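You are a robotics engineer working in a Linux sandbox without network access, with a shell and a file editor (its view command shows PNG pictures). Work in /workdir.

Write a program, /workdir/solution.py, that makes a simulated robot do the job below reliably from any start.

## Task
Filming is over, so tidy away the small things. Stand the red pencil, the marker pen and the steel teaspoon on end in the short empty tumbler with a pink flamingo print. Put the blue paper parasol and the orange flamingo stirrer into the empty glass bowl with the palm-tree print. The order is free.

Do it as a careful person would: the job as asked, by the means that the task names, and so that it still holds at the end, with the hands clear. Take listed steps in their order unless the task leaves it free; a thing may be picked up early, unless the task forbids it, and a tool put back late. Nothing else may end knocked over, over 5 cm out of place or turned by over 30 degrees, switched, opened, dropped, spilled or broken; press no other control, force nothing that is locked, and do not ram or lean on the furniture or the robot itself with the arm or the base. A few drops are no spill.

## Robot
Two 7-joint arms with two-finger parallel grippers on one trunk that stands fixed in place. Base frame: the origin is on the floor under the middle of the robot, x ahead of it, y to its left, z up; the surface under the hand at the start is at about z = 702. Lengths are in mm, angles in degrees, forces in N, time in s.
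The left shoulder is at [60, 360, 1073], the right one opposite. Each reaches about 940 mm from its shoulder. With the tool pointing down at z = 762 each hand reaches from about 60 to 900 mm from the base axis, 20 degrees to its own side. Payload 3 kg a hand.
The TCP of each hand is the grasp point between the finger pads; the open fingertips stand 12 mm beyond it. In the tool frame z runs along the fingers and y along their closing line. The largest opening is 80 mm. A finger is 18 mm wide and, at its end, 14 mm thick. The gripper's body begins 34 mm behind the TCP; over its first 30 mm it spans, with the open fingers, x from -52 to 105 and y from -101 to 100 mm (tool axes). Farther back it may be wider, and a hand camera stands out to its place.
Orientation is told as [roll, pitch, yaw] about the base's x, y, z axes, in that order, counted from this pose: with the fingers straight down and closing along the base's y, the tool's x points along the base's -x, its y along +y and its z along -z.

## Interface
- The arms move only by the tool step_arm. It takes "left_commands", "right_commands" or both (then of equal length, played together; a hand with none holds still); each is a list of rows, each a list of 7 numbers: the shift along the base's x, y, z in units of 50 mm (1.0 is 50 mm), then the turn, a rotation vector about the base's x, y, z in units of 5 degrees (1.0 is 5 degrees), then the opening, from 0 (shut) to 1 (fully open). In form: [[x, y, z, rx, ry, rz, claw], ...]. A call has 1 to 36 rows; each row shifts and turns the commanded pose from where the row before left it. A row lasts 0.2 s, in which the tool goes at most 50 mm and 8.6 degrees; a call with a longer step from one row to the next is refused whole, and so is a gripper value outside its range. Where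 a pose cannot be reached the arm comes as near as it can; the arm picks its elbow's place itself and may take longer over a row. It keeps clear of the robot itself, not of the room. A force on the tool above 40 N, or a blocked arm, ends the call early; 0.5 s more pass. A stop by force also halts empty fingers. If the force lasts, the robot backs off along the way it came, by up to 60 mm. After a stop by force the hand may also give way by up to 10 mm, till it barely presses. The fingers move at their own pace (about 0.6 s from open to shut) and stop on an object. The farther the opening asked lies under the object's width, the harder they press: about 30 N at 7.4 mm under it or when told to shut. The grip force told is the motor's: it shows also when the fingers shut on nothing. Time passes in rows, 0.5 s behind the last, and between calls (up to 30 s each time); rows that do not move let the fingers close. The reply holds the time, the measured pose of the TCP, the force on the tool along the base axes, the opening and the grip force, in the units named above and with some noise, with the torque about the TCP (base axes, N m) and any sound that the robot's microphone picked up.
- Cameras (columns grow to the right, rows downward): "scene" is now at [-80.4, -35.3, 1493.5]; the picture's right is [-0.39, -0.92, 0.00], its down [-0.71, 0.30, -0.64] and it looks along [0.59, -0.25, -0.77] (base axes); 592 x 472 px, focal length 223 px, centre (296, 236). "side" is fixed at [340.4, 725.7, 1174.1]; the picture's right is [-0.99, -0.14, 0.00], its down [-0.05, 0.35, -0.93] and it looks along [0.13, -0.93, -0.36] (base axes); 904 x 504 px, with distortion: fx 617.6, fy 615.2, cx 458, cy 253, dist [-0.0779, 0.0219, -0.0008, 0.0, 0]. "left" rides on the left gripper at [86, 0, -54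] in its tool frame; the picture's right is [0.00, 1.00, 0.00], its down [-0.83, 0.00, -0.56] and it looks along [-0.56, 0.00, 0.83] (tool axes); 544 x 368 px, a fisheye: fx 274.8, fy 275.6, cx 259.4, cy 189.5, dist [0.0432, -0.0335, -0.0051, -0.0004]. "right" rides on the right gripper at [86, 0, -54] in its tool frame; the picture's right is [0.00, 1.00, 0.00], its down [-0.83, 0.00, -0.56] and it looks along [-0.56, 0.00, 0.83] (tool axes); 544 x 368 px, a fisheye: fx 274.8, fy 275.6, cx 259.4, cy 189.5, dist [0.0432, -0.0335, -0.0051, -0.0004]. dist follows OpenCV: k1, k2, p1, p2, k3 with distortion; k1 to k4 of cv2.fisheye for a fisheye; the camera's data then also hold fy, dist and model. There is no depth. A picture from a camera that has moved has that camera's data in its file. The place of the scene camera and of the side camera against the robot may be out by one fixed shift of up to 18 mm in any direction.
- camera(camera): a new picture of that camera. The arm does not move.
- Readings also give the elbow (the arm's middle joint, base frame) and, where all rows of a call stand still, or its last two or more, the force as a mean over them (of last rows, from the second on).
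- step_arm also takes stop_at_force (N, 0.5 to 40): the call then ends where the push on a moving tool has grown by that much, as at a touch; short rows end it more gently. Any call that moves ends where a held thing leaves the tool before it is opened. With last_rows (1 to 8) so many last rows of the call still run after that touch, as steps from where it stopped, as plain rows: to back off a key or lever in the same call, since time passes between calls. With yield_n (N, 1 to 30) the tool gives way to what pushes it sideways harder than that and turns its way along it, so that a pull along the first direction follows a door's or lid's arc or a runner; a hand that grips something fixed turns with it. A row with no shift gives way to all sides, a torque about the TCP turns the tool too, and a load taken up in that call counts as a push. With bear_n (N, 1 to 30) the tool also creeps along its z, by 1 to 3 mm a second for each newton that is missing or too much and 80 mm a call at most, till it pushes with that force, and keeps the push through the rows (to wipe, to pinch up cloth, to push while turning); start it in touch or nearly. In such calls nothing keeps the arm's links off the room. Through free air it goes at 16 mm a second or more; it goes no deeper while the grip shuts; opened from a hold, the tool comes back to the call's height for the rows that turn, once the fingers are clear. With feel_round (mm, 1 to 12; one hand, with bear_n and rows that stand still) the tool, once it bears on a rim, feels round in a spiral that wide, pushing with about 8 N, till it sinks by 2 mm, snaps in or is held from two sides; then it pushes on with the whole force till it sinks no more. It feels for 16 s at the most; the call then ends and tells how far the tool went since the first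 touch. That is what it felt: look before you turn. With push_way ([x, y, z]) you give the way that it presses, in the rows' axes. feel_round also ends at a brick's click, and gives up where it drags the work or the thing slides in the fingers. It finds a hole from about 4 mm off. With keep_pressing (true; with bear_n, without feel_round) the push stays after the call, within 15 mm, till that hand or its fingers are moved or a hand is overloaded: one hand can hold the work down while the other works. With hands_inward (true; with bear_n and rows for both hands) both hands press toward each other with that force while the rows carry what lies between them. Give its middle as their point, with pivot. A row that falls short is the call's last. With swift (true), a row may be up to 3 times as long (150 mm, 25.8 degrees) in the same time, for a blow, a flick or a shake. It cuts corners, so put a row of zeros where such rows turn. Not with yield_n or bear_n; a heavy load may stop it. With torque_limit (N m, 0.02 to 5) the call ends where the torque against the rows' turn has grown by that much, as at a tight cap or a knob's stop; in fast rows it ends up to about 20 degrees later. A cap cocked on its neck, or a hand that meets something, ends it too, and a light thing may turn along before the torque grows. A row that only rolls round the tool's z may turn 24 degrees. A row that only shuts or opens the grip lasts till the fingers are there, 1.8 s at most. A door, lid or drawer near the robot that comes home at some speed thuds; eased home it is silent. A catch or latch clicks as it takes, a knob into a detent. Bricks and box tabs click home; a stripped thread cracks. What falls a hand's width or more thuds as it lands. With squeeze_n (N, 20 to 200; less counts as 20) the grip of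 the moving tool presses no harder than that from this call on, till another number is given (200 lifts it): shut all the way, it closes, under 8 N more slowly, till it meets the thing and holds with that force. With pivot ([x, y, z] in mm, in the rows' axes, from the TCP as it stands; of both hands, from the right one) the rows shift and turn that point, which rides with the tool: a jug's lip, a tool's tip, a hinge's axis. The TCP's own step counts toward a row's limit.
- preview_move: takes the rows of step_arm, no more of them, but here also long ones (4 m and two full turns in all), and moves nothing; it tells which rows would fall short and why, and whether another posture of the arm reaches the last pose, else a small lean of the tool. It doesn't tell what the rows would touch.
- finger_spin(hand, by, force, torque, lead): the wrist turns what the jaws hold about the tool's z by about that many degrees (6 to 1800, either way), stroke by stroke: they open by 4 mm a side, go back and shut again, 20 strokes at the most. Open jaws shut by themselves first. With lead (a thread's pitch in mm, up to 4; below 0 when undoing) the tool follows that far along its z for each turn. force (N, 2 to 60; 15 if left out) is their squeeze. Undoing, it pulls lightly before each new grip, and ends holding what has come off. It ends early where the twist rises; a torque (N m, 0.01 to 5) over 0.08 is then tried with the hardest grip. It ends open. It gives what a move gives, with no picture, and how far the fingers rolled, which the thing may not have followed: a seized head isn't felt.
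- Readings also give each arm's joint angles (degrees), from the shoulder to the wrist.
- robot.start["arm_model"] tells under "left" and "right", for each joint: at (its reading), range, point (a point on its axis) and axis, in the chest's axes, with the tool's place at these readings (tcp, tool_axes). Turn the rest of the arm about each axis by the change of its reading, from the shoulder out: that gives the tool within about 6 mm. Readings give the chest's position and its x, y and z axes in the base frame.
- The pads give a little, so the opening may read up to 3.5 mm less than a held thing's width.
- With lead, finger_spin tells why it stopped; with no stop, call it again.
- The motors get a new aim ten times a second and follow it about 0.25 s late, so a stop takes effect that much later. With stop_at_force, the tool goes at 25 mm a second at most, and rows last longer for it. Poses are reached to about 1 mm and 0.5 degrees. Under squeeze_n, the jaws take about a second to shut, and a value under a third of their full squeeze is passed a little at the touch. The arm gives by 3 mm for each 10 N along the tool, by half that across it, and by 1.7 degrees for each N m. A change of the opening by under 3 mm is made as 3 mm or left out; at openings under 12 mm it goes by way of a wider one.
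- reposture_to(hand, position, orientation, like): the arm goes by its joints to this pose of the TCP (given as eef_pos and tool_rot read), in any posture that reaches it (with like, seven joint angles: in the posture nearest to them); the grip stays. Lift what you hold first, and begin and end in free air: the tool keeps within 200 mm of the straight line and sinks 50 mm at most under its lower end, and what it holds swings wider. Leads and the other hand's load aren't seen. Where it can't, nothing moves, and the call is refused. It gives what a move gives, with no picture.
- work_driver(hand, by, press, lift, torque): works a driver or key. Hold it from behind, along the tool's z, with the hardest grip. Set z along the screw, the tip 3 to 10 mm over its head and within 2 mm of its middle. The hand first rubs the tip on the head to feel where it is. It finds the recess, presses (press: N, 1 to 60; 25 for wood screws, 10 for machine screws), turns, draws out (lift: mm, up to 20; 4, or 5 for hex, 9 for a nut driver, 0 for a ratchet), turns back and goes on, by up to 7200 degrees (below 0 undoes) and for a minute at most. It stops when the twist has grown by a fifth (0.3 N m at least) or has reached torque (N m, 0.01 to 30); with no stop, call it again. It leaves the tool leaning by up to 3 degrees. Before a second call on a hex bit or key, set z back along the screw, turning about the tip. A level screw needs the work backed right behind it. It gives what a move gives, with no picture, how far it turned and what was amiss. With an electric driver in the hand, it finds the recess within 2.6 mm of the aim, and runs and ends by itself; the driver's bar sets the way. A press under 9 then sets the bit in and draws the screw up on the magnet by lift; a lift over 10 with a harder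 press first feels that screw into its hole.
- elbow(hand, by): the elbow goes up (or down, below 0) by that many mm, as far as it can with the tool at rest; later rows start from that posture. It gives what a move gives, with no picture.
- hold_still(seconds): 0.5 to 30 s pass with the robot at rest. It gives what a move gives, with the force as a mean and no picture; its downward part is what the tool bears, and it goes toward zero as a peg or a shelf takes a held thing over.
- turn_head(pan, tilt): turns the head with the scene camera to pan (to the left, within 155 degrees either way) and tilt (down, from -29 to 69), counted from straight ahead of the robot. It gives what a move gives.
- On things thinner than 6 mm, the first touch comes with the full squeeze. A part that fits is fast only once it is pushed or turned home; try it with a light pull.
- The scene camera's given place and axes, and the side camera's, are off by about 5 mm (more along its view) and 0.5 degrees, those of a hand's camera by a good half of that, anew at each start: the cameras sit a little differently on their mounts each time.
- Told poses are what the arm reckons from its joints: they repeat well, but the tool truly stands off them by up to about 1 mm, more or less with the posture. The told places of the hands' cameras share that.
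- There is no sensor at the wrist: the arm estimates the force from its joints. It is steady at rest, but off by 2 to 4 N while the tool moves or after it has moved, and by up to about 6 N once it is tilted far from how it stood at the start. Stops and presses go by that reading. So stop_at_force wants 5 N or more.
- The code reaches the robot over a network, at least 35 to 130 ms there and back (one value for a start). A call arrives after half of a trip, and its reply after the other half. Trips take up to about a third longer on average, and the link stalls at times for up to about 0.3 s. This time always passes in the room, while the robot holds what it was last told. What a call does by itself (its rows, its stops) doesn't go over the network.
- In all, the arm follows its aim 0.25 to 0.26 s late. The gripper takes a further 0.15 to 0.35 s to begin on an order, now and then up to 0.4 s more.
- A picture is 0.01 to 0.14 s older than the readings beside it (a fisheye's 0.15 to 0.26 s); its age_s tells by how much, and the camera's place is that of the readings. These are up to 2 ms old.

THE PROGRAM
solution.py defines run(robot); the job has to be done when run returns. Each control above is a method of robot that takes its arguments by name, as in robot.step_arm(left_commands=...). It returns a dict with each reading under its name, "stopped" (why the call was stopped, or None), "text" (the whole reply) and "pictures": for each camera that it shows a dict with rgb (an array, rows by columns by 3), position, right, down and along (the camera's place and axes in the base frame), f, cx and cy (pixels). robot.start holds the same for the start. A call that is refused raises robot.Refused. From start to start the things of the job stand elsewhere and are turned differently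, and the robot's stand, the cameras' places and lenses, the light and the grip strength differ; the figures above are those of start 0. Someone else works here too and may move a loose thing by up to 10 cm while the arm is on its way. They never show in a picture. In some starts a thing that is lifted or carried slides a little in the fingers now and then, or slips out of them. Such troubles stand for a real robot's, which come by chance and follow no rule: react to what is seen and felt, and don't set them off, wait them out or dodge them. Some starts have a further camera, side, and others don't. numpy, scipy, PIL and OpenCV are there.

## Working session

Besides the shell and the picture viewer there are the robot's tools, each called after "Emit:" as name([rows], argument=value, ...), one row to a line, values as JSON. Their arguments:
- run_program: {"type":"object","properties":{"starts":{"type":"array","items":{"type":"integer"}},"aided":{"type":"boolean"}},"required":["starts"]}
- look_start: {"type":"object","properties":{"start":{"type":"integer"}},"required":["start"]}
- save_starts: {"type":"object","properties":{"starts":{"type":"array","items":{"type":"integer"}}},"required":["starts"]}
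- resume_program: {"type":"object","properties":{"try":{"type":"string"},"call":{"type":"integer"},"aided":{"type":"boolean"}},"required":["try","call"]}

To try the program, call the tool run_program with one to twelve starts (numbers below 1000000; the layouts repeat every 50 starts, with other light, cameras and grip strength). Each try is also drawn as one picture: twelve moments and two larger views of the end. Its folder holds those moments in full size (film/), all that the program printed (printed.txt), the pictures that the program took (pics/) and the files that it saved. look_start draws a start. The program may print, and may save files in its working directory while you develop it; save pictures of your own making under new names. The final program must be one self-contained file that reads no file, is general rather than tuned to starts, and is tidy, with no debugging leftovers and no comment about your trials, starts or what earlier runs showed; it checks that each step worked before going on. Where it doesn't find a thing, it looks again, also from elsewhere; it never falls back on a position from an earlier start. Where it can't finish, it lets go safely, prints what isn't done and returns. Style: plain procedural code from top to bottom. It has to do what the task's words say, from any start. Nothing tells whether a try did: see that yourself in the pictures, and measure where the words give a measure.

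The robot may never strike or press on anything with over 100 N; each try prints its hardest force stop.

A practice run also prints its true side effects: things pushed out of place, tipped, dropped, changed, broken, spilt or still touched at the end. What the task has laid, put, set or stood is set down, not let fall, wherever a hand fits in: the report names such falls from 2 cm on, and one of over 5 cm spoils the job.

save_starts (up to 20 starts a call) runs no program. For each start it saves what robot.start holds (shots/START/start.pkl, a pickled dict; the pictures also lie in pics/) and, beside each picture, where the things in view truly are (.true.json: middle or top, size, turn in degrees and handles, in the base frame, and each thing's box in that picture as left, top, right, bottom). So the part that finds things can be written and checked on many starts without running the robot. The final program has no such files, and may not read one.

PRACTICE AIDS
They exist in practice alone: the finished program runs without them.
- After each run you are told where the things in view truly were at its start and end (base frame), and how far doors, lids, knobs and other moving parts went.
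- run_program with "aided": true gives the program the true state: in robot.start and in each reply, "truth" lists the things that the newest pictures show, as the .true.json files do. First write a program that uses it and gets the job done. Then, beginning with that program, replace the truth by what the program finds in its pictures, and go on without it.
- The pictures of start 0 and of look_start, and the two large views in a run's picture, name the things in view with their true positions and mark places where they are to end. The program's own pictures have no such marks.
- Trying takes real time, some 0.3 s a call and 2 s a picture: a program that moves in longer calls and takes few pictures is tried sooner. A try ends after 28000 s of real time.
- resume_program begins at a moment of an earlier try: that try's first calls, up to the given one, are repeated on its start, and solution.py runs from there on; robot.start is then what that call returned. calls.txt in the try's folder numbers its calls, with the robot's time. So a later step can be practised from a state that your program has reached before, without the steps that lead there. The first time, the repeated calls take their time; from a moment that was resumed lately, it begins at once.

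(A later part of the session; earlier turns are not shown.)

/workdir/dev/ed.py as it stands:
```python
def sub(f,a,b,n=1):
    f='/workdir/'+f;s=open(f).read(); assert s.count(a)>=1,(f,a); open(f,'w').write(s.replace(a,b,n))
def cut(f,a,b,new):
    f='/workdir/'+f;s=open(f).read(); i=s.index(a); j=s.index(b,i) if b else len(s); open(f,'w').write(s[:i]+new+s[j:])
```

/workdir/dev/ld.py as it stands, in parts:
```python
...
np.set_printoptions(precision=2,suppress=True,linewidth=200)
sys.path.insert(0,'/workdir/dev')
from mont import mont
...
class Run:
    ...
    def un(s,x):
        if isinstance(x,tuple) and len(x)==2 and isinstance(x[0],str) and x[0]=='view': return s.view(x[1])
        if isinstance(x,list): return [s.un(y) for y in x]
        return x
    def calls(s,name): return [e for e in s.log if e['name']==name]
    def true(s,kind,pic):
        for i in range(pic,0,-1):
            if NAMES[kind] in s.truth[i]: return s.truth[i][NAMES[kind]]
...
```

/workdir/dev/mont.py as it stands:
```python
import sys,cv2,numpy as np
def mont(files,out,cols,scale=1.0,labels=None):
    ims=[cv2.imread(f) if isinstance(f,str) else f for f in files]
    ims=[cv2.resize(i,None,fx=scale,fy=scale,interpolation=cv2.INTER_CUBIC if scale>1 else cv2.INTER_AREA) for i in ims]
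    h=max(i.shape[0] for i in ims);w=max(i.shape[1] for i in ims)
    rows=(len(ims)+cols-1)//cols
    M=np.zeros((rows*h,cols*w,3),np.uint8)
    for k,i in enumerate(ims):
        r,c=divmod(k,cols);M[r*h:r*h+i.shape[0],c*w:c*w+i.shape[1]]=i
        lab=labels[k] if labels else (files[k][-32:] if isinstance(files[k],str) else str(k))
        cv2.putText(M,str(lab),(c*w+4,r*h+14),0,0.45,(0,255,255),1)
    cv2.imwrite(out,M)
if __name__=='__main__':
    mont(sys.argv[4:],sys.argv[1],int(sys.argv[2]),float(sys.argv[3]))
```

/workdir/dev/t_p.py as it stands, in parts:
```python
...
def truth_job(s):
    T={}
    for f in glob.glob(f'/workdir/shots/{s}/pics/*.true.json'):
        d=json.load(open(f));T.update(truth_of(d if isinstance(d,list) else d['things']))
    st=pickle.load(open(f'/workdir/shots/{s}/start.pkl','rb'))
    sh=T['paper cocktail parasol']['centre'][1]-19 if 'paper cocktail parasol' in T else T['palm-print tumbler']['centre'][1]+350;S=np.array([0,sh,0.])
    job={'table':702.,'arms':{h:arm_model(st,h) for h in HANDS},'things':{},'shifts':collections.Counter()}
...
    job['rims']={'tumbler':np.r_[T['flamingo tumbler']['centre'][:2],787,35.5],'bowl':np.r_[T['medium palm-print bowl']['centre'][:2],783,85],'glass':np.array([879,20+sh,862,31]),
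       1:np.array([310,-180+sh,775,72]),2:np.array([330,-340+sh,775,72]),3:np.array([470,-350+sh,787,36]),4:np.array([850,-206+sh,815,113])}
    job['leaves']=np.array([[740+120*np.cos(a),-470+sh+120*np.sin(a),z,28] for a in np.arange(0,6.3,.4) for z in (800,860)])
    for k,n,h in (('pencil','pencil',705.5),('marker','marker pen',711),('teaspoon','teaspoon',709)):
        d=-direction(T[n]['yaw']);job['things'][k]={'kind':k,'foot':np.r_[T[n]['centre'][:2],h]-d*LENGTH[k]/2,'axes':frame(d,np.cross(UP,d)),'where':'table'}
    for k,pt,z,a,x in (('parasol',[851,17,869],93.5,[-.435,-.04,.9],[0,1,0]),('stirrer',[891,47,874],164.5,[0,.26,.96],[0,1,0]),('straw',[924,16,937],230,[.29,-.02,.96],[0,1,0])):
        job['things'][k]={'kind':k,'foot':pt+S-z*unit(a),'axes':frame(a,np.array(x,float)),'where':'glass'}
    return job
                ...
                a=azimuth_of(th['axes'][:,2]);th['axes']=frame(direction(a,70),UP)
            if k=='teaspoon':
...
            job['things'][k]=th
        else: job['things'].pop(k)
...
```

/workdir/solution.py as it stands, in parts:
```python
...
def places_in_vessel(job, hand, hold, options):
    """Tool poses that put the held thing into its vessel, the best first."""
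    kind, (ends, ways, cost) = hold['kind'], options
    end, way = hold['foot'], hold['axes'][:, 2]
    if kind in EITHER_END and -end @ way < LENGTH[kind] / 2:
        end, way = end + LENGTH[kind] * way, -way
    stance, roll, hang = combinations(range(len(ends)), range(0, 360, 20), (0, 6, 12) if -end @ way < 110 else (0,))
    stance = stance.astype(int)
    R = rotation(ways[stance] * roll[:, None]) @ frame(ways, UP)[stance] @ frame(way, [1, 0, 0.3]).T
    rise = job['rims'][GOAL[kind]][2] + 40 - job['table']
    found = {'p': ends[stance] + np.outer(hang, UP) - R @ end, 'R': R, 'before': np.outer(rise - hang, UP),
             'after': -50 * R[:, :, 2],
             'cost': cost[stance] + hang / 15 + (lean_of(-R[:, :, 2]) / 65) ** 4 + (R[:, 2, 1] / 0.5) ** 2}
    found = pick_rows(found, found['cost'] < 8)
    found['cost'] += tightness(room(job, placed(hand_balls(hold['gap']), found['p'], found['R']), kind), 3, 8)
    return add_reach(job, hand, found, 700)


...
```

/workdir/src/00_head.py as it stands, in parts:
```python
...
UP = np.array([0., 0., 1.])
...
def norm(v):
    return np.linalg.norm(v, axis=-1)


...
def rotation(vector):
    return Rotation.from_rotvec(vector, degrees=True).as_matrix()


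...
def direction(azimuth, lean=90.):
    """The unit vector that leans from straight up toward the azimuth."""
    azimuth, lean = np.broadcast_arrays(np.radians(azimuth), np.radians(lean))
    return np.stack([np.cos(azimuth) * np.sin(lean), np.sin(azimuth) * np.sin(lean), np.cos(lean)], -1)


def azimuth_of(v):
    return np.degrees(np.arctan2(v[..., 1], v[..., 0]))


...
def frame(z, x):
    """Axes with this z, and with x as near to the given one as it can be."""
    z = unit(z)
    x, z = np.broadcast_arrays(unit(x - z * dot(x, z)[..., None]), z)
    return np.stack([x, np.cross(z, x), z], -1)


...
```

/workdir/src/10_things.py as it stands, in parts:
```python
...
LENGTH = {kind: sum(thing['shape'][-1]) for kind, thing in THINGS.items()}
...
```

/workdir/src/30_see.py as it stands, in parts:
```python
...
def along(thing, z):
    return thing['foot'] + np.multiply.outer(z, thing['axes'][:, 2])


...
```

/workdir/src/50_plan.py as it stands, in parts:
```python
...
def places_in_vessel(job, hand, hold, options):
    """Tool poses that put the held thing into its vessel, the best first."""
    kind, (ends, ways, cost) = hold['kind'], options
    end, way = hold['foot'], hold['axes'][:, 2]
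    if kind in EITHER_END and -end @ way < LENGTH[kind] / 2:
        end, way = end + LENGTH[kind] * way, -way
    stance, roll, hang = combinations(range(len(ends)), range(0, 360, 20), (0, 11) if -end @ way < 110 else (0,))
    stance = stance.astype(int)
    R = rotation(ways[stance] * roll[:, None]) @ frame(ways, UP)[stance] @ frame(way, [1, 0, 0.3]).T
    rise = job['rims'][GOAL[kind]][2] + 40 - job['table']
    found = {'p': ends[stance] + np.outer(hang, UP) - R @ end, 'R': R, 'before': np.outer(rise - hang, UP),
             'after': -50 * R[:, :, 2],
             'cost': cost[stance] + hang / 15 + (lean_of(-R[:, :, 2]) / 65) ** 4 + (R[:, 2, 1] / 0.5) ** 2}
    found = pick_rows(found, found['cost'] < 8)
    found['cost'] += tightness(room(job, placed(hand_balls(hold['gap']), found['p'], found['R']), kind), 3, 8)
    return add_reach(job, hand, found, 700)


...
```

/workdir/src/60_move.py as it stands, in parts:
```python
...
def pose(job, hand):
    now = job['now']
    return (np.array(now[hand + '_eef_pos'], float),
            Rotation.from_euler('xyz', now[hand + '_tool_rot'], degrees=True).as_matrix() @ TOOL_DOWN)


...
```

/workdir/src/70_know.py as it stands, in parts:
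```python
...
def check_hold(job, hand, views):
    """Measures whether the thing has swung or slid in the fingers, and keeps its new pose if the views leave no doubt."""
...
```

```bash
cd /workdir && python3 - <<'EOF'
import sys;sys.path.insert(0,'/workdir/dev')
from ed import *
sub('dev/t_p.py',"sh=T['big palm-print bowl']['centre'][1]+206","sh=T['paper cocktail parasol']['centre'][1]-19 if 'paper cocktail parasol' in T else T['palm-print tumbler']['centre'][1]+350")
sub('dev/t_p.py',"'shifts':collections.Counter()}","'shifts':collections.Counter()}\n    job['corners']=np.array([[255,-520],[915,285+sh]])")
sub('dev/t_p.py',"            job['things'][k]=th","            if k=='teaspoon':\n                a=azimuth_of(th['axes'][:,2]);th['axes']=frame(direction(a,35),UP);th['foot']=np.r_[job['rims']['tumbler'][:2],710]-22*direction(a)\n            job['things'][k]=th")
sub('src/50_plan.py',"(0, 6, 12) if","(0, 11) if")
EOF
cat > dev/t_h.py <<'EOF'
import sys;sys.path.insert(0,'dev')
from ld import *
import io,contextlib,copy
for d in sys.argv[1:]:
    r=Run(d)
    for e in r.calls('check_hold'):
        if e['pic']>100: continue
        hand=e['args'][0];views=r.un(e['args'][1]);out=[]
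        for sw,sl in ((0,0),(12,0),(-20,8),(0,-15)):
            job=copy.deepcopy(e['job']);hold=job['hold'][hand];k=hold['kind'];p,R=pose(job,hand);t=r.true(k,e['pic'])
            T=rotation([0,sw,0]);hold['foot']=T@(hold['foot']+sl*hold['axes'][:,2]);hold['axes']=T@hold['axes']
            e0=norm(p+R@along(hold,LENGTH[k]/2)-t['centre']);buf=io.StringIO()
            with contextlib.redirect_stdout(buf): check_hold(job,hand,views)
            out.append('%2d>%2d (%s)'%(e0,norm(p+R@along(hold,LENGTH[k]/2)-t['centre']),buf.getvalue().split()[3]))
        print(d[-2:],e['pic'],k[:4],*out)
EOF
python3 dev/t_h.py 010_start0 010_start2 010_start4 > /tmp/h.txt & python3 dev/t_p.py 5 6 8 9 10 14 21 26 | grep -v "para\|stir"; wait; cat /tmp/h.txt
```

```text
5 teas l tumb 1.2/4.2 z90 t25 f1 sk0 ro0.00 | hang 11 tilt 48 az -165 lean 15 laz -165 9s
5 mark r tumb 1.3/4.4 z20 t-25 f-1 sk0 ro0.00 | hang 0 tilt 60 az 150 lean 176 laz -29 9s
5 penc l tumb 2.7/4.7 z138 t35 f1 sk20 ro-0.00 | hang 0 tilt 57 az -136 lean 9 laz -30 9s
6 teas l tabl 1.4/8.4 z75 t-12 f-1 sk0 ro-0.00 4s
6 mark r tumb 1.3/3.9 z20 t-12 f-1 sk0 ro-0.00 | hang 0 tilt 62 az 120 lean 163 laz -60 11s
6 penc r tumb 0.5/4.4 z138 t12 f1 sk0 ro0.00 | hang 0 tilt 77 az 110 lean 3 laz 30 7s
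8 teas l tumb 1.4/4.7 z90 t25 f1 sk0 ro-0.00 | hang 11 tilt 49 az -90 lean 15 laz -90 13s
8 mark r tumb 2.2/5.0 z20 t-35 f-1 sk0 ro0.00 | hang 0 tilt 40 az 34 lean 164 laz -119 8s
8 penc l tumb 0.7/4.8 z28 t-12 f1 sk0 ro-0.00 | hang 0 tilt 57 az 23 lean 158 laz 179 8s
9 teas l tabl 3.9/10.9 z22 t-12 f1 sk20 ro-0.00 1s
9 mark l tumb 1.0/2.2 z118 t25 f1 sk0 ro0.00 | hang 0 tilt 48 az -105 lean 15 laz -105 10s
9 penc l tumb 0.6/4.3 z28 t-12 f-1 sk0 ro-0.00 | hang 0 tilt 77 az -95 lean 175 laz 164 8s
10 teas r tumb 2.4/4.4 z100 t25 f1 sk0 ro0.00 | hang 11 tilt 43 az 134 lean 22 laz 135 18s
10 mark r tumb 0.9/3.7 z118 t25 f1 sk0 ro0.00 | hang 0 tilt 55 az 127 lean 9 laz 104 10s
10 penc l tumb 1.0/3.0 z28 t-25 f-1 sk0 ro0.00 | hang 0 tilt 49 az -125 lean 158 laz 104 10s
14 teas l tabl 1.8/8.8 z22 t-12 f-1 sk0 ro-0.00 2s
14 mark r tumb 2.3/4.5 z118 t12 f1 sk0 ro0.17 | hang 0 tilt 62 az 135 lean 15 laz 135 8s
14 penc r tumb 0.8/3.3 z138 t25 f1 sk0 ro0.00 | hang 0 tilt 64 az 126 lean 4 laz 44 8s
21 teas l tumb 1.6/4.7 z90 t25 f1 sk0 ro-0.00 | hang 11 tilt 49 az -134 lean 15 laz -135 13s
21 mark r tumb 5.5/7.7 z118 t35 f1 sk40 ro-0.13 | hang 0 tilt 40 az -154 lean 15 laz 179 8s
21 penc r tumb 0.6/3.8 z138 t12 f-1 sk0 ro-0.00 | hang 0 tilt 61 az -60 lean 21 laz -14 10s
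26 teas l tumb 2.3/4.3 z100 t25 f1 sk0 ro-0.00 | hang 11 tilt 42 az -104 lean 21 laz -105 12s
26 mark l tumb 1.0/5.2 z118 t12 f1 sk0 ro0.00 | hang 0 tilt 63 az -97 lean 15 laz -75 8s
26 penc l tumb 1.0/5.1 z28 t-12 f-1 sk0 ro0.00 | hang 0 tilt 73 az -77 lean 169 laz 164 8s
t0 18 para  1> 2 (0.75) 12> 8 (0.60) 18> 2 (0.63) 14> 2 (0.64)
t0 27 stir  8>55 (0.38)  6>56 (0.38) 32>30 (0.47) 15>55 (0.38)
t0 34 teas  1>31 (0.38)  9>31 (0.38) 16>31 (0.38) 13>31 (0.38)
t0 41 mark  2> 2 (0.61) 10> 3 (0.52) 19> 3 (0.51) 14> 6 (0.57)
t0 52 penc  3> 2 (0.52) 13> 2 (0.40) 18> 2 (0.40) 11> 4 (0.47)
t2 18 para  2> 1 (0.65) 13> 4 (0.56) 20> 1 (0.53) 13> 3 (0.57)
t2 33 stir  1>31 (0.35) 12>31 (0.35) 25>26 (0.41) 14>16 (0.38)
t2 54 teas  1> 3 (0.60) 13> 3 (0.51) 23>23 (0.43) 13>12 (0.49)
t2 64 mark  2> 3 (0.46) 10> 5 (0.38) 19> 5 (0.38) 13>13 (0.49)
t2 75 penc  4> 3 (0.90) 12> 3 (0.78) 24> 3 (0.78) 10> 8 (0.84)
t4 18 para  2> 1 (0.61)  9> 8 (0.60) 22> 0 (0.50) 14> 1 (0.52)
t4 61 teas  3> 4 (0.59) 11> 6 (0.50) 20> 4 (0.48) 12> 5 (0.49)
t4 68 mark  1> 4 (0.48) 10> 8 (0.36) 19> 4 (0.37) 16>12 (0.42)
t4 90 penc  6> 0 (0.43)  6> 2 (0.42) 24> 1 (0.39) 15> 6 (0.41)
```

```bash
cd /workdir && wc -l src/* && cat src/00_head* src/10_things* src/20_cameras*
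```

```text
   78 src/00_head.py
   77 src/10_things.py
  134 src/20_cameras.py
  152 src/30_see.py
   82 src/32_vessels.py
  111 src/40_arms.py
  173 src/50_plan.py
  171 src/60_move.py
  177 src/70_know.py
  199 src/80_job.py
   46 src/90_debug.py
 1400 total
import itertools
import warnings

import cv2
import numpy as np
from scipy import fft, ndimage
from scipy.optimize import least_squares
from scipy.spatial import cKDTree
from scipy.spatial.transform import Rotation

HANDS = ('left', 'right')
NOMINAL_TABLE = 702.
TABLE_SEARCH = np.array([[200., -520.], [1000., 420.]])
FLOOR = 8.
PLATFORM = 180., 745.
UNSURVEYED = -620., 330.
FINGER_BALLS = 14
CAMERA = np.array([86., 0., -54.])
UP = np.array([0., 0., 1.])
TOOL_DOWN = np.diag([-1., 1., -1.])


# ---------------------------------------------------------------- geometry

def dot(a, b):
    return np.sum(a * b, -1)


def norm(v):
    return np.linalg.norm(v, axis=-1)


def unit(v):
    v = np.asarray(v, float)
    return v / np.maximum(norm(v), 1e-9)[..., None]


def ramp(value, zero, one):
    return np.clip((value - zero) / (one - zero), 0, 1)


def rotation(vector):
    return Rotation.from_rotvec(vector, degrees=True).as_matrix()


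def rotation_vector(matrix):
    return Rotation.from_matrix(matrix).as_rotvec(degrees=True)


def direction(azimuth, lean=90.):
    """The unit vector that leans from straight up toward the azimuth."""
    azimuth, lean = np.broadcast_arrays(np.radians(azimuth), np.radians(lean))
    return np.stack([np.cos(azimuth) * np.sin(lean), np.sin(azimuth) * np.sin(lean), np.cos(lean)], -1)


def azimuth_of(v):
    return np.degrees(np.arctan2(v[..., 1], v[..., 0]))


def lean_of(v):
    return np.degrees(np.arccos(np.clip(unit(v)[..., 2], -1, 1)))


def frame(z, x):
    """Axes with this z, and with x as near to the given one as it can be."""
    z = unit(z)
    x, z = np.broadcast_arrays(unit(x - z * dot(x, z)[..., None]), z)
    return np.stack([x, np.cross(z, x), z], -1)


def tool_pose(azimuth, tilt, spin=0.):
    """Fingers tilted from straight down toward the azimuth; at spin 180 the camera is on that side."""
    azimuth, tilt, spin = np.broadcast_arrays(*[np.asarray(a, float) for a in (azimuth, tilt, spin)])
    return Rotation.from_euler('ZYZ', np.stack([azimuth, 180 - tilt, spin], -1), degrees=True).as_matrix()


def combinations(*choices):
    return np.array(list(itertools.product(*choices)), float).T
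# ---------------------------------------------------------------- what the things look like
# A thing's own z runs from its foot to its head. A probe is a spot on or beside the thing:
# x, y, z in its own axes, an offset across it as a camera sees it, a weight and a colour map.

def band(start, end, colour, radius, radius_at_end=None):
    """Probes for a stretch of one colour: it counts on the stretch, and against it to either side."""
    count = max(1, round((end - start) / 6))
    probes = []
    for share in (np.arange(count) + 0.5) / count:
        z, r = start + share * (end - start), radius + share * ((radius_at_end or radius) - radius)
        probes += [(0, 0, z, side * across, weight, colour)
                   for side in (-1, 1) for across, weight in ((max(0.5 * r, r - 4), 1), (r + 3, -0.7))]
    return probes


def border(z, colour, inward):
    """Probes for the place where a colour ends."""
    return [(0, 0, z + inward * 2.5, 0, 1.5, colour), (0, 0, z - inward * 2.5, 0, -1.5, colour)]


def canopy_probes():
    return [(r * np.cos(a), r * np.sin(a), 93.5 - r * 11 / 30.5, 0, weight, 'blue')
            for a in np.radians(np.arange(0, 360, 12)) for r, weight in ((20, 0.5), (27, 1), (29.5, 1), (31.5, -1), (34, -1))]


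def flamingo_probes():
    outline = [(-8.5, 166), (-8.5, 172), (-2, 174), (4, 172), (8, 166), (9, 159), (5, 155), (-2, 155), (-7, 160),
               (0, 164), (-7.5, 178), (-5, 184), (-5.5, 189), (-2, 194), (3, 192), (4.5, 188)]
    return [(x, 0, z, 0, 2, 'orange') for x, z in outline] + border(196, 'orange', -1)


def spoon_probes():
    bowl = band(3, 18, 'steel', 8, 14) + band(18, 42, 'steel', 14, 8)
    beyond = [(0, 0, z, 0, -2.5, 'steel') for z in (-18, -12, -7, 147, 152, 158)]
    probes = 2 * bowl + band(48, 138, 'steel', 2.5, 5) + border(0, 'steel', 1) + border(140, 'steel', -1) + beyond
    return [(x, np.interp(z, [0, 45, 55, 80, 120, 140], [1, 2, 5, 2, -5, -4]), z, *rest) for x, _, z, *rest in probes]


# Each thing: its probes, and its shape as balls (z, radius) with straight runs between them.
THINGS = {
    'parasol': {'probes': canopy_probes(), 'shape': [(1, 1), (99, 1.5)]},
    'stirrer': {'probes': band(4, 152, 'orange', 2.2) + flamingo_probes(),
                'shape': [(3, 3), (150, 2.5), (164, 11), (188, 8)]},
    'teaspoon': {'probes': spoon_probes(), 'shape': [(7, 7), (21, 14), (48, 5), (135, 5)]},
    'marker': {'probes': band(0, 47, 'black', 9) + band(49, 126, 'white', 9) + border(0, 'grey', 1)
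               + border(48, 'white', 1) + border(127, 'white', -1) + border(135, 'grey', -1),
               'shape': [(9, 9), (126, 9)]},
    'pencil': {'probes': band(12, 148, 'red', 3.7) + band(150, 162, 'grey', 3.7) + border(12, 'red', 1) + border(148, 'red', -1),
               'shape': [(3, 3), (168, 4)]},
    'straw': {'probes': band(150, 228, 'white', 3) + border(230, 'white', -1), 'shape': [(3, 3), (227, 3)]},
}
LENGTH = {kind: sum(thing['shape'][-1]) for kind, thing in THINGS.items()}
EITHER_END = ('marker', 'pencil')
LYING_HEIGHT = {'parasol': 18, 'stirrer': 3, 'teaspoon': 7, 'marker': 9, 'pencil': 3.5}

# Where each thing may be gripped: z, the width there, the height over its axis as it lies,
# and the costs of that grip while the thing lies and while it stands.
GRIPS = {
    'parasol': [(106.5, 2.5, 0, 0, 0), (35, 2, 0, 2, 2)],
    'stirrer': [(177, 20, 0, np.inf, 0), (164.5, 20, 0, 1, 1.5), (140, 4.5, 0, 0.5, 1), (80, 4.5, 0, 0.5, 1)],
    'teaspoon': [(114, 8.5, -4, 3, 0), (100, 7.5, -1.5, 1, 0), (90, 7, 0, 0, 0), (75, 6, 2.5, 0.3, 0),
                 (60, 5, 4.5, 0.5, 0), (22, 29, 0, 1, 1)],
    'marker': [(118, 18, 0, 0, 0), (105, 18, 0, 0.3, 0), (70, 18, 0, 0.5, 0), (20, 18, 0, 0.3, 0)],
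    'pencil': [(138, 7.4, 0, 0, 0), (122, 7.4, 0, 0.2, 0), (86, 7.4, 0, 0.5, 0), (45, 7.4, 0, 0.2, 0),
               (28, 7.4, 0, 0.2, 0)],
}
GOAL = {'parasol': 'bowl', 'stirrer': 'bowl', 'teaspoon': 'tumbler', 'marker': 'tumbler', 'pencil': 'tumbler'}

# The task's vessels: rim radius, height and the colour of the print.
VESSELS = {'tumbler': (35.5, 85, 'pink'), 'bowl': (85, 81, 'green')}
OPEN_VESSELS = ('tumbler', 'bowl', 'glass')

# Poses from which the hands see the whole table: x, y, height over it, azimuth, tilt, spin.
SURVEY = {'left': [(340, 150, 310, 0, -25, 0), (520, 90, 310, 0, -20, 0), (600, 140, 320, 0, 0, 90),
                   (740, 220, 310, 0, 30, 180), (760, 70, 310, -15, 35, 180)],
          'right': [(340, -230, 310, 0, -25, 0), (520, -170, 310, 0, -20, 0), (600, -140, 320, 0, 0, 90),
                    (740, -300, 310, 0, 30, 180), (760, -150, 310, 15, 35, 180)]}
# ---------------------------------------------------------------- cameras

def surroundings(image, size):
    return cv2.medianBlur(np.clip(image * 60 + 128, 0, 255).astype(np.uint8), size) / np.float32(60) - 128 / 60


def colour_maps(rgb, clear):
    """How much each pixel has of each colour, with the wooden table as the standard for cast and brightness."""
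    r, g, b = np.log(cv2.GaussianBlur(rgb.astype(np.float32), (0, 0), 0.6) + 6).transpose(2, 0, 1)
    warm, cool, light = r - g, b - g, (r + g + b) / 3
    wood = clear & (warm > 0.15) & (warm < 0.55) & (cool < -0.2) & (cool > -0.7)
    if wood.sum() > 3000:
        warm = warm - (np.median(warm[wood]) - 0.33) / 2
        cool = cool - (np.median(cool[wood]) + 0.42) / 2
    light = light - np.median(light[wood if wood.sum() > 3000 else clear])
    grey = ramp(warm - cool, 0.6, 0.2) * ramp(warm, -0.5, -0.2)
    paler = surroundings(warm - cool, 81) - (warm - cool)
    line = np.abs(light - surroundings(light, 17))
    steel = ramp(paler, 0.05, 0.35) + 0.6 * ramp(line, 0.08, 0.4) * ramp(paler, -0.2, 0)
    odd = np.hypot(light - surroundings(light, 25), warm - cool - surroundings(warm - cool, 25))
    return {'light': light, 'steel': np.minimum(steel, 1) * ramp(warm, -0.5, -0.2), 'odd': ramp(odd, 0.04, 0.25),
            'grey': grey, 'white': grey * ramp(light, -0.1, 0.3), 'black': grey * ramp(light, 0.3, -0.1),
            'red': ramp(warm, 0.5, 0.8), 'orange': ramp(warm, 0.6, 1.0) * ramp(cool, 0, -0.2),
            'blue': ramp(cool - warm, 0.0, 1.1), 'pink': ramp(warm, 0.25, 0.45) * ramp(cool, -0.2, 0.0),
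            'green': ramp(warm, 0.15, -0.05) * ramp(cool, -0.15, -0.35)}


def make_view(picture, hand, mount):
    """A hand camera's picture with its lens, its place and its colour maps, which are NaN where it isn't clear."""
    u, _, v = np.linalg.svd(np.array([picture['right'], picture['down'], picture['along']]).T)
    view = {'hand': hand, 'rgb': np.asarray(picture['rgb'])[:, :, :3].astype(np.uint8),
            'told': (np.array(picture['position'], float), u @ v), 'dist': np.array(picture['dist']),
            'focal': np.array([picture['f'], picture['fy']]), 'centre': np.array([picture['cx'], picture['cy']])}
    mounted(view, mount)
    pixels = np.indices(view['rgb'].shape[1::-1]).T
    angles = (pixels - view['centre']) / view['focal']
    view['rays'], view['clear'] = local_rays(view, pixels), (norm(angles) < 0.98) & (angles[..., 1] < 0.52)
    view['maps'] = colour_maps(view['rgb'], view['clear'])
    return view


def hidden(eyes, points, balls):
    """For each eye and each point, whether one of the balls (x, y, z, radius) lies on the line of sight."""
    to_balls = balls[:, :3] - eyes[:, None]
    ahead = unit(points - eyes[:, None]) @ to_balls.transpose(0, 2, 1)
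    return (ahead > np.sqrt((dot(to_balls, to_balls) - balls[:, 3] ** 2).clip(0))[:, None]).any(-1)


def blanked(view, balls):
    """The view without what these balls cover."""
    points = view['position'] + view['rays'][::2, ::2].reshape(-1, 3) @ view['axes'].T
    covered = hidden(view['position'][None], points, balls).reshape(view['clear'][::2, ::2].shape)
    clear = view['clear'] & (cv2.resize(covered.astype(np.uint8), view['clear'].shape[::-1]) == 0)
    maps = {name: np.where(clear, values, np.nan).astype(np.float32) for name, values in view['maps'].items()}
    return {**view, 'clear': clear, 'maps': maps}


def mounted(view, error):
    """Puts the view where the camera truly sits; error is a shift and a turn in the camera's axes."""
    position, axes = view['told']
    view['position'], view['axes'] = position + axes @ error[:3], axes @ rotation(error[3:])


def lens_factor(view, angle):
    k, a2 = view['dist'], angle * angle
    return 1 + a2 * (k[0] + a2 * (k[1] + a2 * (k[2] + a2 * k[3])))


def project(view, points):
    local = (points - view['position']) @ view['axes']
    off = np.hypot(local[..., 0], local[..., 1]) + 1e-9
    angle = np.minimum(np.arctan2(off, local[..., 2]), 1.3)
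    return view['centre'] + view['focal'] * local[..., :2] * (angle * lens_factor(view, angle) / off)[..., None]


def local_rays(view, pixels):
    flat = (pixels - view['centre']) / view['focal']
    off = np.linalg.norm(flat, axis=-1, keepdims=True) + 1e-9
    angle = off
    for _ in range(8):
        angle = off / lens_factor(view, angle)
    return np.concatenate([flat / off * np.sin(angle), np.cos(angle)], -1)


def sample(view, points, colour):
    """A colour map's values where the points show in the view; NaN where they don't."""
    pixels = project(view, points).astype(np.float32).reshape(len(points), -1, 2)
    return cv2.remap(view['maps'][colour], pixels, None, cv2.INTER_LINEAR, borderValue=np.nan).reshape(points.shape[:-1])


def match_views(views):
    """Matching spots between all pairs of views: both views' numbers and both rays in camera axes."""
    sift = cv2.SIFT_create(contrastThreshold=0.015, enable_precise_upscale=True)
    spots = []
    for view in views:
        keys, codes = sift.detectAndCompute(cv2.cvtColor(view['rgb'], cv2.COLOR_RGB2GRAY), view['clear'].astype(np.uint8))
        spots.append((local_rays(view, np.array([key.pt for key in keys]).reshape(-1, 2)), codes))
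    matches = []
    for i, j in itertools.combinations(range(len(views)), 2):
        if min(len(spots[i][0]), len(spots[j][0])) > 2 and norm(views[i]['told'][0] - views[j]['told'][0]) > 50:
            matches += [(i, j, spots[i][0][a.queryIdx], spots[j][0][a.trainIdx])
                        for a, b in cv2.BFMatcher().knnMatch(spots[i][1], spots[j][1], k=2) if a.distance < 0.75 * b.distance]
    return [np.array(column) for column in zip(*matches)]


def calibrate(views):
    """Finds each camera's mounting error, as the one at which matching rays meet; also the table's height and corners."""
    first, second, rays1, rays2 = match_views(views)

    def meet(errors):
        for view in views:
            mounted(view, errors.reshape(2, 6)[HANDS.index(view['hand'])])
        places, axes = np.array([v['position'] for v in views]), np.array([v['axes'] for v in views])
        a, b = np.einsum('nij,nj->ni', axes[first], rays1), np.einsum('nij,nj->ni', axes[second], rays2)
        base, square = places[second] - places[first], np.cross(a, b)
        normal1, normal2 = np.cross(base, a), np.cross(base, b)
        return (275 * dot(normal1, b) / np.hypot(norm(normal1), norm(normal2)),
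                places[first] + a * (dot(normal2, square) / dot(square, square))[:, None])

    def misses(errors):
        apart, spots = meet(errors)
        return np.r_[apart, 0.3 * (spots[on_table, 2] - table), errors * np.tile([0.1, 0.1, 0.1, 1, 1, 1], 2)]

    errors, table, on_table = np.zeros(12), NOMINAL_TABLE, []
    for scale in (3, 1, 0.4):
        errors = least_squares(misses, errors, loss='cauchy', f_scale=scale).x
    apart, spots = meet(errors)
    near = spots[(np.abs(apart) < 1) & (np.abs(spots[:, 2] - table) < 40), 2]
    level = near[np.argmax((np.abs(near[:, None] - near) < 1.5).sum(1))]
    table = table if abs(level - table) < 6 else float(level)
    on_table = (np.abs(apart) < 1) & (np.abs(spots[:, 2] - level) < 3)
    errors = least_squares(misses, errors, loss='cauchy', f_scale=0.4).x
    corners = np.percentile(meet(errors)[1][on_table, :2], [0.4, 99.6], axis=0)
    return dict(zip(HANDS, errors.reshape(2, 6))), table, corners
```

```bash
cd /workdir && cat src/30_see* src/32_vessels*
```

```text
# ---------------------------------------------------------------- finding things

def plan_grid(low, high, step, height):
    x, y = np.meshgrid(np.arange(low[0], high[0], step), np.arange(low[1], high[1], step), indexing='ij')
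    return np.stack([x, y, np.full_like(x, height, float)], -1)


def nearness(view, points):
    """A view's say about these points: more from close by and from above."""
    away = view['position'] - points
    return np.clip(away[..., 2], 30, None) / (norm(away) + 50) ** 3


def best_views(views, points, count):
    """The views that show these points best."""
    points = np.reshape(points, (-1, 3))
    worth = [np.mean(nearness(view, points)) * np.mean(~np.isnan(sample(view, points, 'light'))) ** 3 for view in views]
    return [views[i] for i in np.argsort(worth)[::-1][:count] if worth[i] > 0] or views[:1]


def from_above(views, grid, colour):
    """A colour map of a level plane. What stands off the plane differs between the views and is voted down."""
    values = np.array([sample(view, grid, colour) for view in views])
    weights = np.where(np.isnan(values), 0, [nearness(view, grid) for view in views])
    order = np.argsort(values, 0)
    total = np.cumsum(np.take_along_axis(weights, order, 0), 0)
    middle = np.take_along_axis(order, np.argmax(total >= total[-1] / 2, 0)[None], 0)
    return np.nan_to_num(np.take_along_axis(values, middle, 0)[0])


def probe_table(kind, where):
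    """A thing's probes as columns. A tall glass hides all but the top, and steel off the table mirrors any colour."""
    probes = [probe for probe in THINGS[kind]['probes'] if where != 'glass' or probe[2] > 0.6 * LENGTH[kind]]
    numbers = np.array([probe[:5] for probe in probes], float)
    colours = np.array(['odd' if probe[5] == 'steel' and where != 'table' else probe[5] for probe in probes])
    return numbers[:, :3], numbers[:, 3], numbers[:, 4] / numbers[:, 4].clip(0).sum(), colours


def likeness(kind, where, views, feet, axes, witnesses):
    """How well the thing shows at each of these poses, as the mean of the best witnesses: 1 is a perfect match."""
    spots, across, weights, colours = probe_table(kind, where)
    on_thing = feet[:, None] + spots @ axes.transpose(0, 2, 1)
    scores, values = np.zeros((len(views) + witnesses, len(feet))), np.zeros(on_thing.shape[:2])
    for number, view in enumerate(views):
        points = on_thing + unit(np.cross(axes[:, :, 2], feet - view['position']))[:, None] * across[:, None]
        for colour in set(colours):
            values[:, colours == colour] = sample(view, points[:, colours == colour], colour)
        scores[number] = np.nan_to_num(values) @ weights / np.maximum(~np.isnan(values) @ weights.clip(0), 0.6)
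    return np.sort(scores, 0)[-witnesses:].mean(0)


def fit_pose(kind, where, views, feet, axes, steps, witnesses, allowed=None):
    """Improves the best of the given poses by random steps that shrink; steps sizes their shifts and their turns."""
    random, pivot = np.random.default_rng(0), 0.84 * LENGTH[kind]
    for number in range(16):
        scores = np.concatenate([likeness(kind, where, views, feet[i:i + 2000], axes[i:i + 2000], witnesses)
                                 for i in range(0, len(feet), 2000)]) + (allowed(feet, axes) if allowed else 0)
        top = np.argsort(-scores)[:24 if number < 8 else 8]
        found = {'kind': kind, 'where': where, 'foot': feet[top[0]], 'axes': axes[top[0]], 'score': scores[top[0]]}
        parents = np.repeat(top, 360 // len(top))
        size = 0.85 ** number * random.random((len(parents), 1)) * (np.diff(parents, prepend=-1) == 0)[:, None]
        shift, turn = size * np.array(steps)[:, None] * random.standard_normal((2, len(parents), 3))
        middles = feet[parents] + pivot * axes[parents, :, 2] + shift
        axes = rotation(turn) @ axes[parents]
        if kind in ('stirrer', 'teaspoon') and where != 'table':
            axes = axes @ rotation(size * [0, 0, 60] * random.standard_normal((len(parents), 1)))
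        feet = middles - pivot * axes[:, :, 2]
    return found


def along(thing, z):
    return thing['foot'] + np.multiply.outer(z, thing['axes'][:, 2])


def lower_end(kind, feet, axes):
    """For rows of poses, the thing's lower end and the way up along it."""
    upturned = axes[:, 2, 2:] < 0
    return feet + upturned * LENGTH[kind] * axes[:, :, 2], np.where(upturned, -1, 1) * axes[:, :, 2]


def find_lying(kind, views, table, low, high, rims):
    """Searches for a thing that lies flat with its middle in this stretch of the table."""
    spots, across, weights, colours = probe_table(kind, 'table')
    height, half = table + LYING_HEIGHT[kind], LENGTH[kind] / 2
    grid, reach = plan_grid(low - half, high + half, 2., height), int(half / 2) + 12
    maps = {colour: from_above(views, grid, colour) for colour in set(colours)}
    free = np.all((grid[..., :2] > low) & (grid[..., :2] < high), -1)
    for rim in rims:
        free &= norm(grid[..., :2] - rim[:2]) > 0.8 * rim[3]
    guesses = []
    for azimuth in range(0, 360, 3):
        axes = frame(direction(azimuth), direction(azimuth + 90))
        cells = np.rint(np.c_[spots[:, 0] + across, spots[:, 2] - half] @ axes[:2, ::2].T / 2).astype(int) + reach
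        response = 0
        for colour, image in maps.items():
            kernel = np.zeros((2 * reach + 1,) * 2, np.float32)
            np.add.at(kernel, tuple(cells[colours == colour].T), weights[colours == colour])
            response = response + cv2.filter2D(image, -1, kernel, borderType=cv2.BORDER_CONSTANT)
        response[~free] = -1
        guesses.append((response.max(), grid.reshape(-1, 3)[response.argmax()], axes))
    fits, tried = [], []
    for _, middle, axes in sorted(guesses, key=lambda guess: -guess[0]):
        if len(tried) < 5 and all(norm(middle - other) > 25 or axes[:, 2] @ way < 0 for other, way in tried):
            tried.append((middle, axes[:, 2]))
            ends = middle + np.outer([-half, 0, half], axes[:, 2])
            fits.append(fit_lying(kind, best_views(views, ends, 3), ends[0], axes, 2))
    return max(fits, key=lambda fit: fit['score'])


def fit_lying(kind, views, foot, axes, witnesses):
    """Fits a lying thing near a pose, whichever side is up."""
    return fit_pose(kind, 'table', views, np.array([foot, foot]), np.array([axes, axes * [-1, -1, 1]]),
                    [(4, 4, 0), (0, 0, 4)], witnesses)


def find_leaning(kind, where, views, table, rim):
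    """Searches a vessel for a thing that stands in it."""
    random, count, floor, thickness = np.random.default_rng(0), 8000, table + FLOOR, 9 if kind == 'marker' else 3

    def scatter(radius, z):
        return [*rim[:2], z] + direction(random.uniform(0, 360, count)) * radius * random.random((count, 1)) ** 0.2

    def allowed(feet, axes):
        ends, ways = lower_end(kind, feet, axes)
        at_rim = ends + ways * ((rim[2] - ends[:, 2]) / ways[:, 2].clip(0.05))[:, None]
        inside = rim[3] - thickness - norm(at_rim[:, :2] - rim[:2])
        astray = ((norm(ends[:, :2] - rim[:2]) - wall_radius(rim, table, ends[:, 2])).clip(0) + (-inside).clip(0)
                  + (floor - ends[:, 2]).clip(0) + (ends[:, 2] - floor - 0.3 * rim[3]).clip(0))
        unsupported = (inside - 8).clip(0, 15) + (25 - lean_of(ways)).clip(0) * (where != 'glass')
        return -0.02 * astray - 0.01 * unsupported * (kind != 'marker')

    feet = scatter(wall_radius(rim, table, floor + 3) - thickness, floor + thickness)
    axes = frame(scatter(rim[3] - thickness - 2, rim[2]) - feet, random.standard_normal((count, 3)))
    if kind in EITHER_END:
        feet[::2], axes[::2] = feet[::2] + LENGTH[kind] * axes[::2, :, 2], axes[::2] * [-1, 1, -1]
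    views = best_views(views, rim[:3], 4)
    return fit_pose(kind, where, views, feet, axes, [(5, 5, 5), (6, 6, 6)], min(3, len(views)), allowed)


def find_parasol(views, table, low, high):
    """Searches the space over a stretch of the table for the blue canopy."""
    guesses = []
    for height in np.arange(table + 20, table + 220, 10):
        grid = plan_grid(low, high, 6., height)
        blue = np.array([sample(view, grid, 'blue') for view in views])
        votes = ndimage.uniform_filter(np.nansum(blue, 0) / np.maximum((~np.isnan(blue)).sum(0), 2), 7)
        guesses.append((votes.max(), grid.reshape(-1, 3)[votes.argmax()]))
    middle, random = max(guesses, key=lambda guess: guess[0])[1], np.random.default_rng(0)
    axes = frame(direction(random.uniform(0, 360, 1500), random.uniform(0, 85, 1500)), UP + 0.1)
    feet = middle + random.normal(0, 7, (1500, 3)) - 86 * axes[:, :, 2]
    views = best_views(views, middle, 5)
    return fit_pose('parasol', 'table', views, feet, axes, [(4, 4, 4), (8, 8, 8)], min(4, len(views)))
# ---------------------------------------------------------------- finding glass vessels
# A vessel is told by its rim, as x, y, z and radius.

def rim_lines(views, grid):
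    """Thin lines in a level plane, as complex numbers: their size is the strength, their angle twice the normal's."""
    total, count = 0, 0
    for view in views:
        light = sample(view, grid, 'light')
        xx, yy, xy = (cv2.Sobel(light, -1, dx, dy, ksize=3) for dx, dy in ((0, 2), (2, 0), (1, 1)))
        line = (xx - yy + 2j * xy) * np.sign(xx + yy)
        total, count = total + np.nan_to_num(line / (np.abs(line) + 0.6)), count + ~np.isnan(light)
    return (total / np.maximum(count, min(3, len(views)))).astype(np.complex64)


def find_rims(views, low, high, heights, radii):
    """Level circles with their middles in this stretch of the table, as (score, rim), the best first."""
    margin = int(max(radii) / 2) + 3
    grid = plan_grid(np.subtract(low[:2], 2 * margin), np.add(high[:2], 2 * margin), 2., 0)
    size = [fft.next_fast_len(n) for n in grid.shape[:2]]
    offset = np.add.outer(np.fft.fftfreq(size[0], 0.5 / size[0]), 1j * np.fft.fftfreq(size[1], 0.5 / size[1]))
    masks = [ramp(np.abs(np.abs(offset) - radius), 2, 0) for radius in radii]
    rings = [fft.fft2((mask * np.exp(-2j * np.angle(offset)) / mask.sum()).astype(np.complex64)) for mask in masks]
    inner = np.s_[margin:grid.shape[0] - margin, margin:grid.shape[1] - margin]
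    best = np.zeros(grid[inner].shape[:2])
    circles = np.zeros(best.shape + (2,))
    for height in heights:
        lines = fft.fft2(rim_lines(views, grid + height * UP), size)
        for radius, ring in zip(radii, rings):
            votes = fft.ifft2(lines * ring).real[inner]
            circles[votes > best] = height, radius
            best = np.maximum(best, votes)
    rims = []
    for i, j in sorted(np.argwhere(best == ndimage.maximum_filter(best, 21)), key=lambda cell: -best[tuple(cell)]):
        patch = np.s_[max(i - 1, 0):i + 2, max(j - 1, 0):j + 2]
        weight = (best[patch] - 0.6 * best[i, j]).clip(1e-6)[..., None]
        rim = np.r_[(grid[inner][patch][..., :2] * weight).sum((0, 1)) / weight.sum(), circles[i, j]]
        if best[i, j] > 0.1 and not any(overlap(rim, other) for _, other in rims):
            rims.append((float(best[i, j]), rim))
    return rims


def overlap(rim, other):
    return norm(rim[:2] - other[:2]) < rim[3] + other[3] - 12


def wall_radius(rim, table, z):
    """A vessel's radius at a height: glasses have nearly upright walls, bowls have round ones."""
    share = ramp(z, table, rim[2])
    if rim[3] < 55:
        return rim[3] * (0.92 + 0.08 * share)
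    return rim[3] * np.interp(share, [0, 0.12, 0.25, 0.4, 0.6, 1], [0.47, 0.6, 0.71, 0.8, 0.885, 1])


def round_points(rim, radii, heights):
    ring = direction(np.arange(0, 360, 4.))
    return np.array([[*rim[:2], z] + radius * ring for radius, z in zip(radii, heights)])


def mean_seen(views, points, colour):
    return float(np.nan_to_num(np.nanmean([sample(view, points, colour) for view in views])))


def print_and_filling(views, rim, table, colour):
    """How much of a vessel's wall bears a print of this colour, and how much of its floor is covered."""
    views, heights = best_views(views, rim[:3], 4), np.linspace(table + 15, rim[2] - 8, 12)
    wall = round_points(rim, wall_radius(rim, table, heights), heights)
    floor = round_points(rim, rim[3] * np.array([0.15, 0.3, 0.45]), [table + 25] * 3)
    return mean_seen(views, wall, colour), mean_seen(views, floor, 'grey')


def find_leaves(views, table, rims):
    """Foliage as balls, at the places above the table that are green from every side."""
    spots = []
    for height in np.arange(table + 60, table + 260, 20):
        grid = plan_grid(*TABLE_SEARCH, 10., height)
        green = np.array([sample(view, grid, 'green') for view in views])
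        spots.append(grid[((green > 0.5).sum(0) >= 2) & ((green < 0.5).sum(0) == 0)])
    spots = np.concatenate(spots)
    for rim in rims:
        spots = spots[norm(spots[:, :2] - rim[:2]) > rim[3] + 25]
    cells, counts = np.unique(np.rint(spots / 40), axis=0, return_counts=True)
    return np.c_[40 * cells, np.full(len(cells), 28.)][counts >= 2]
```

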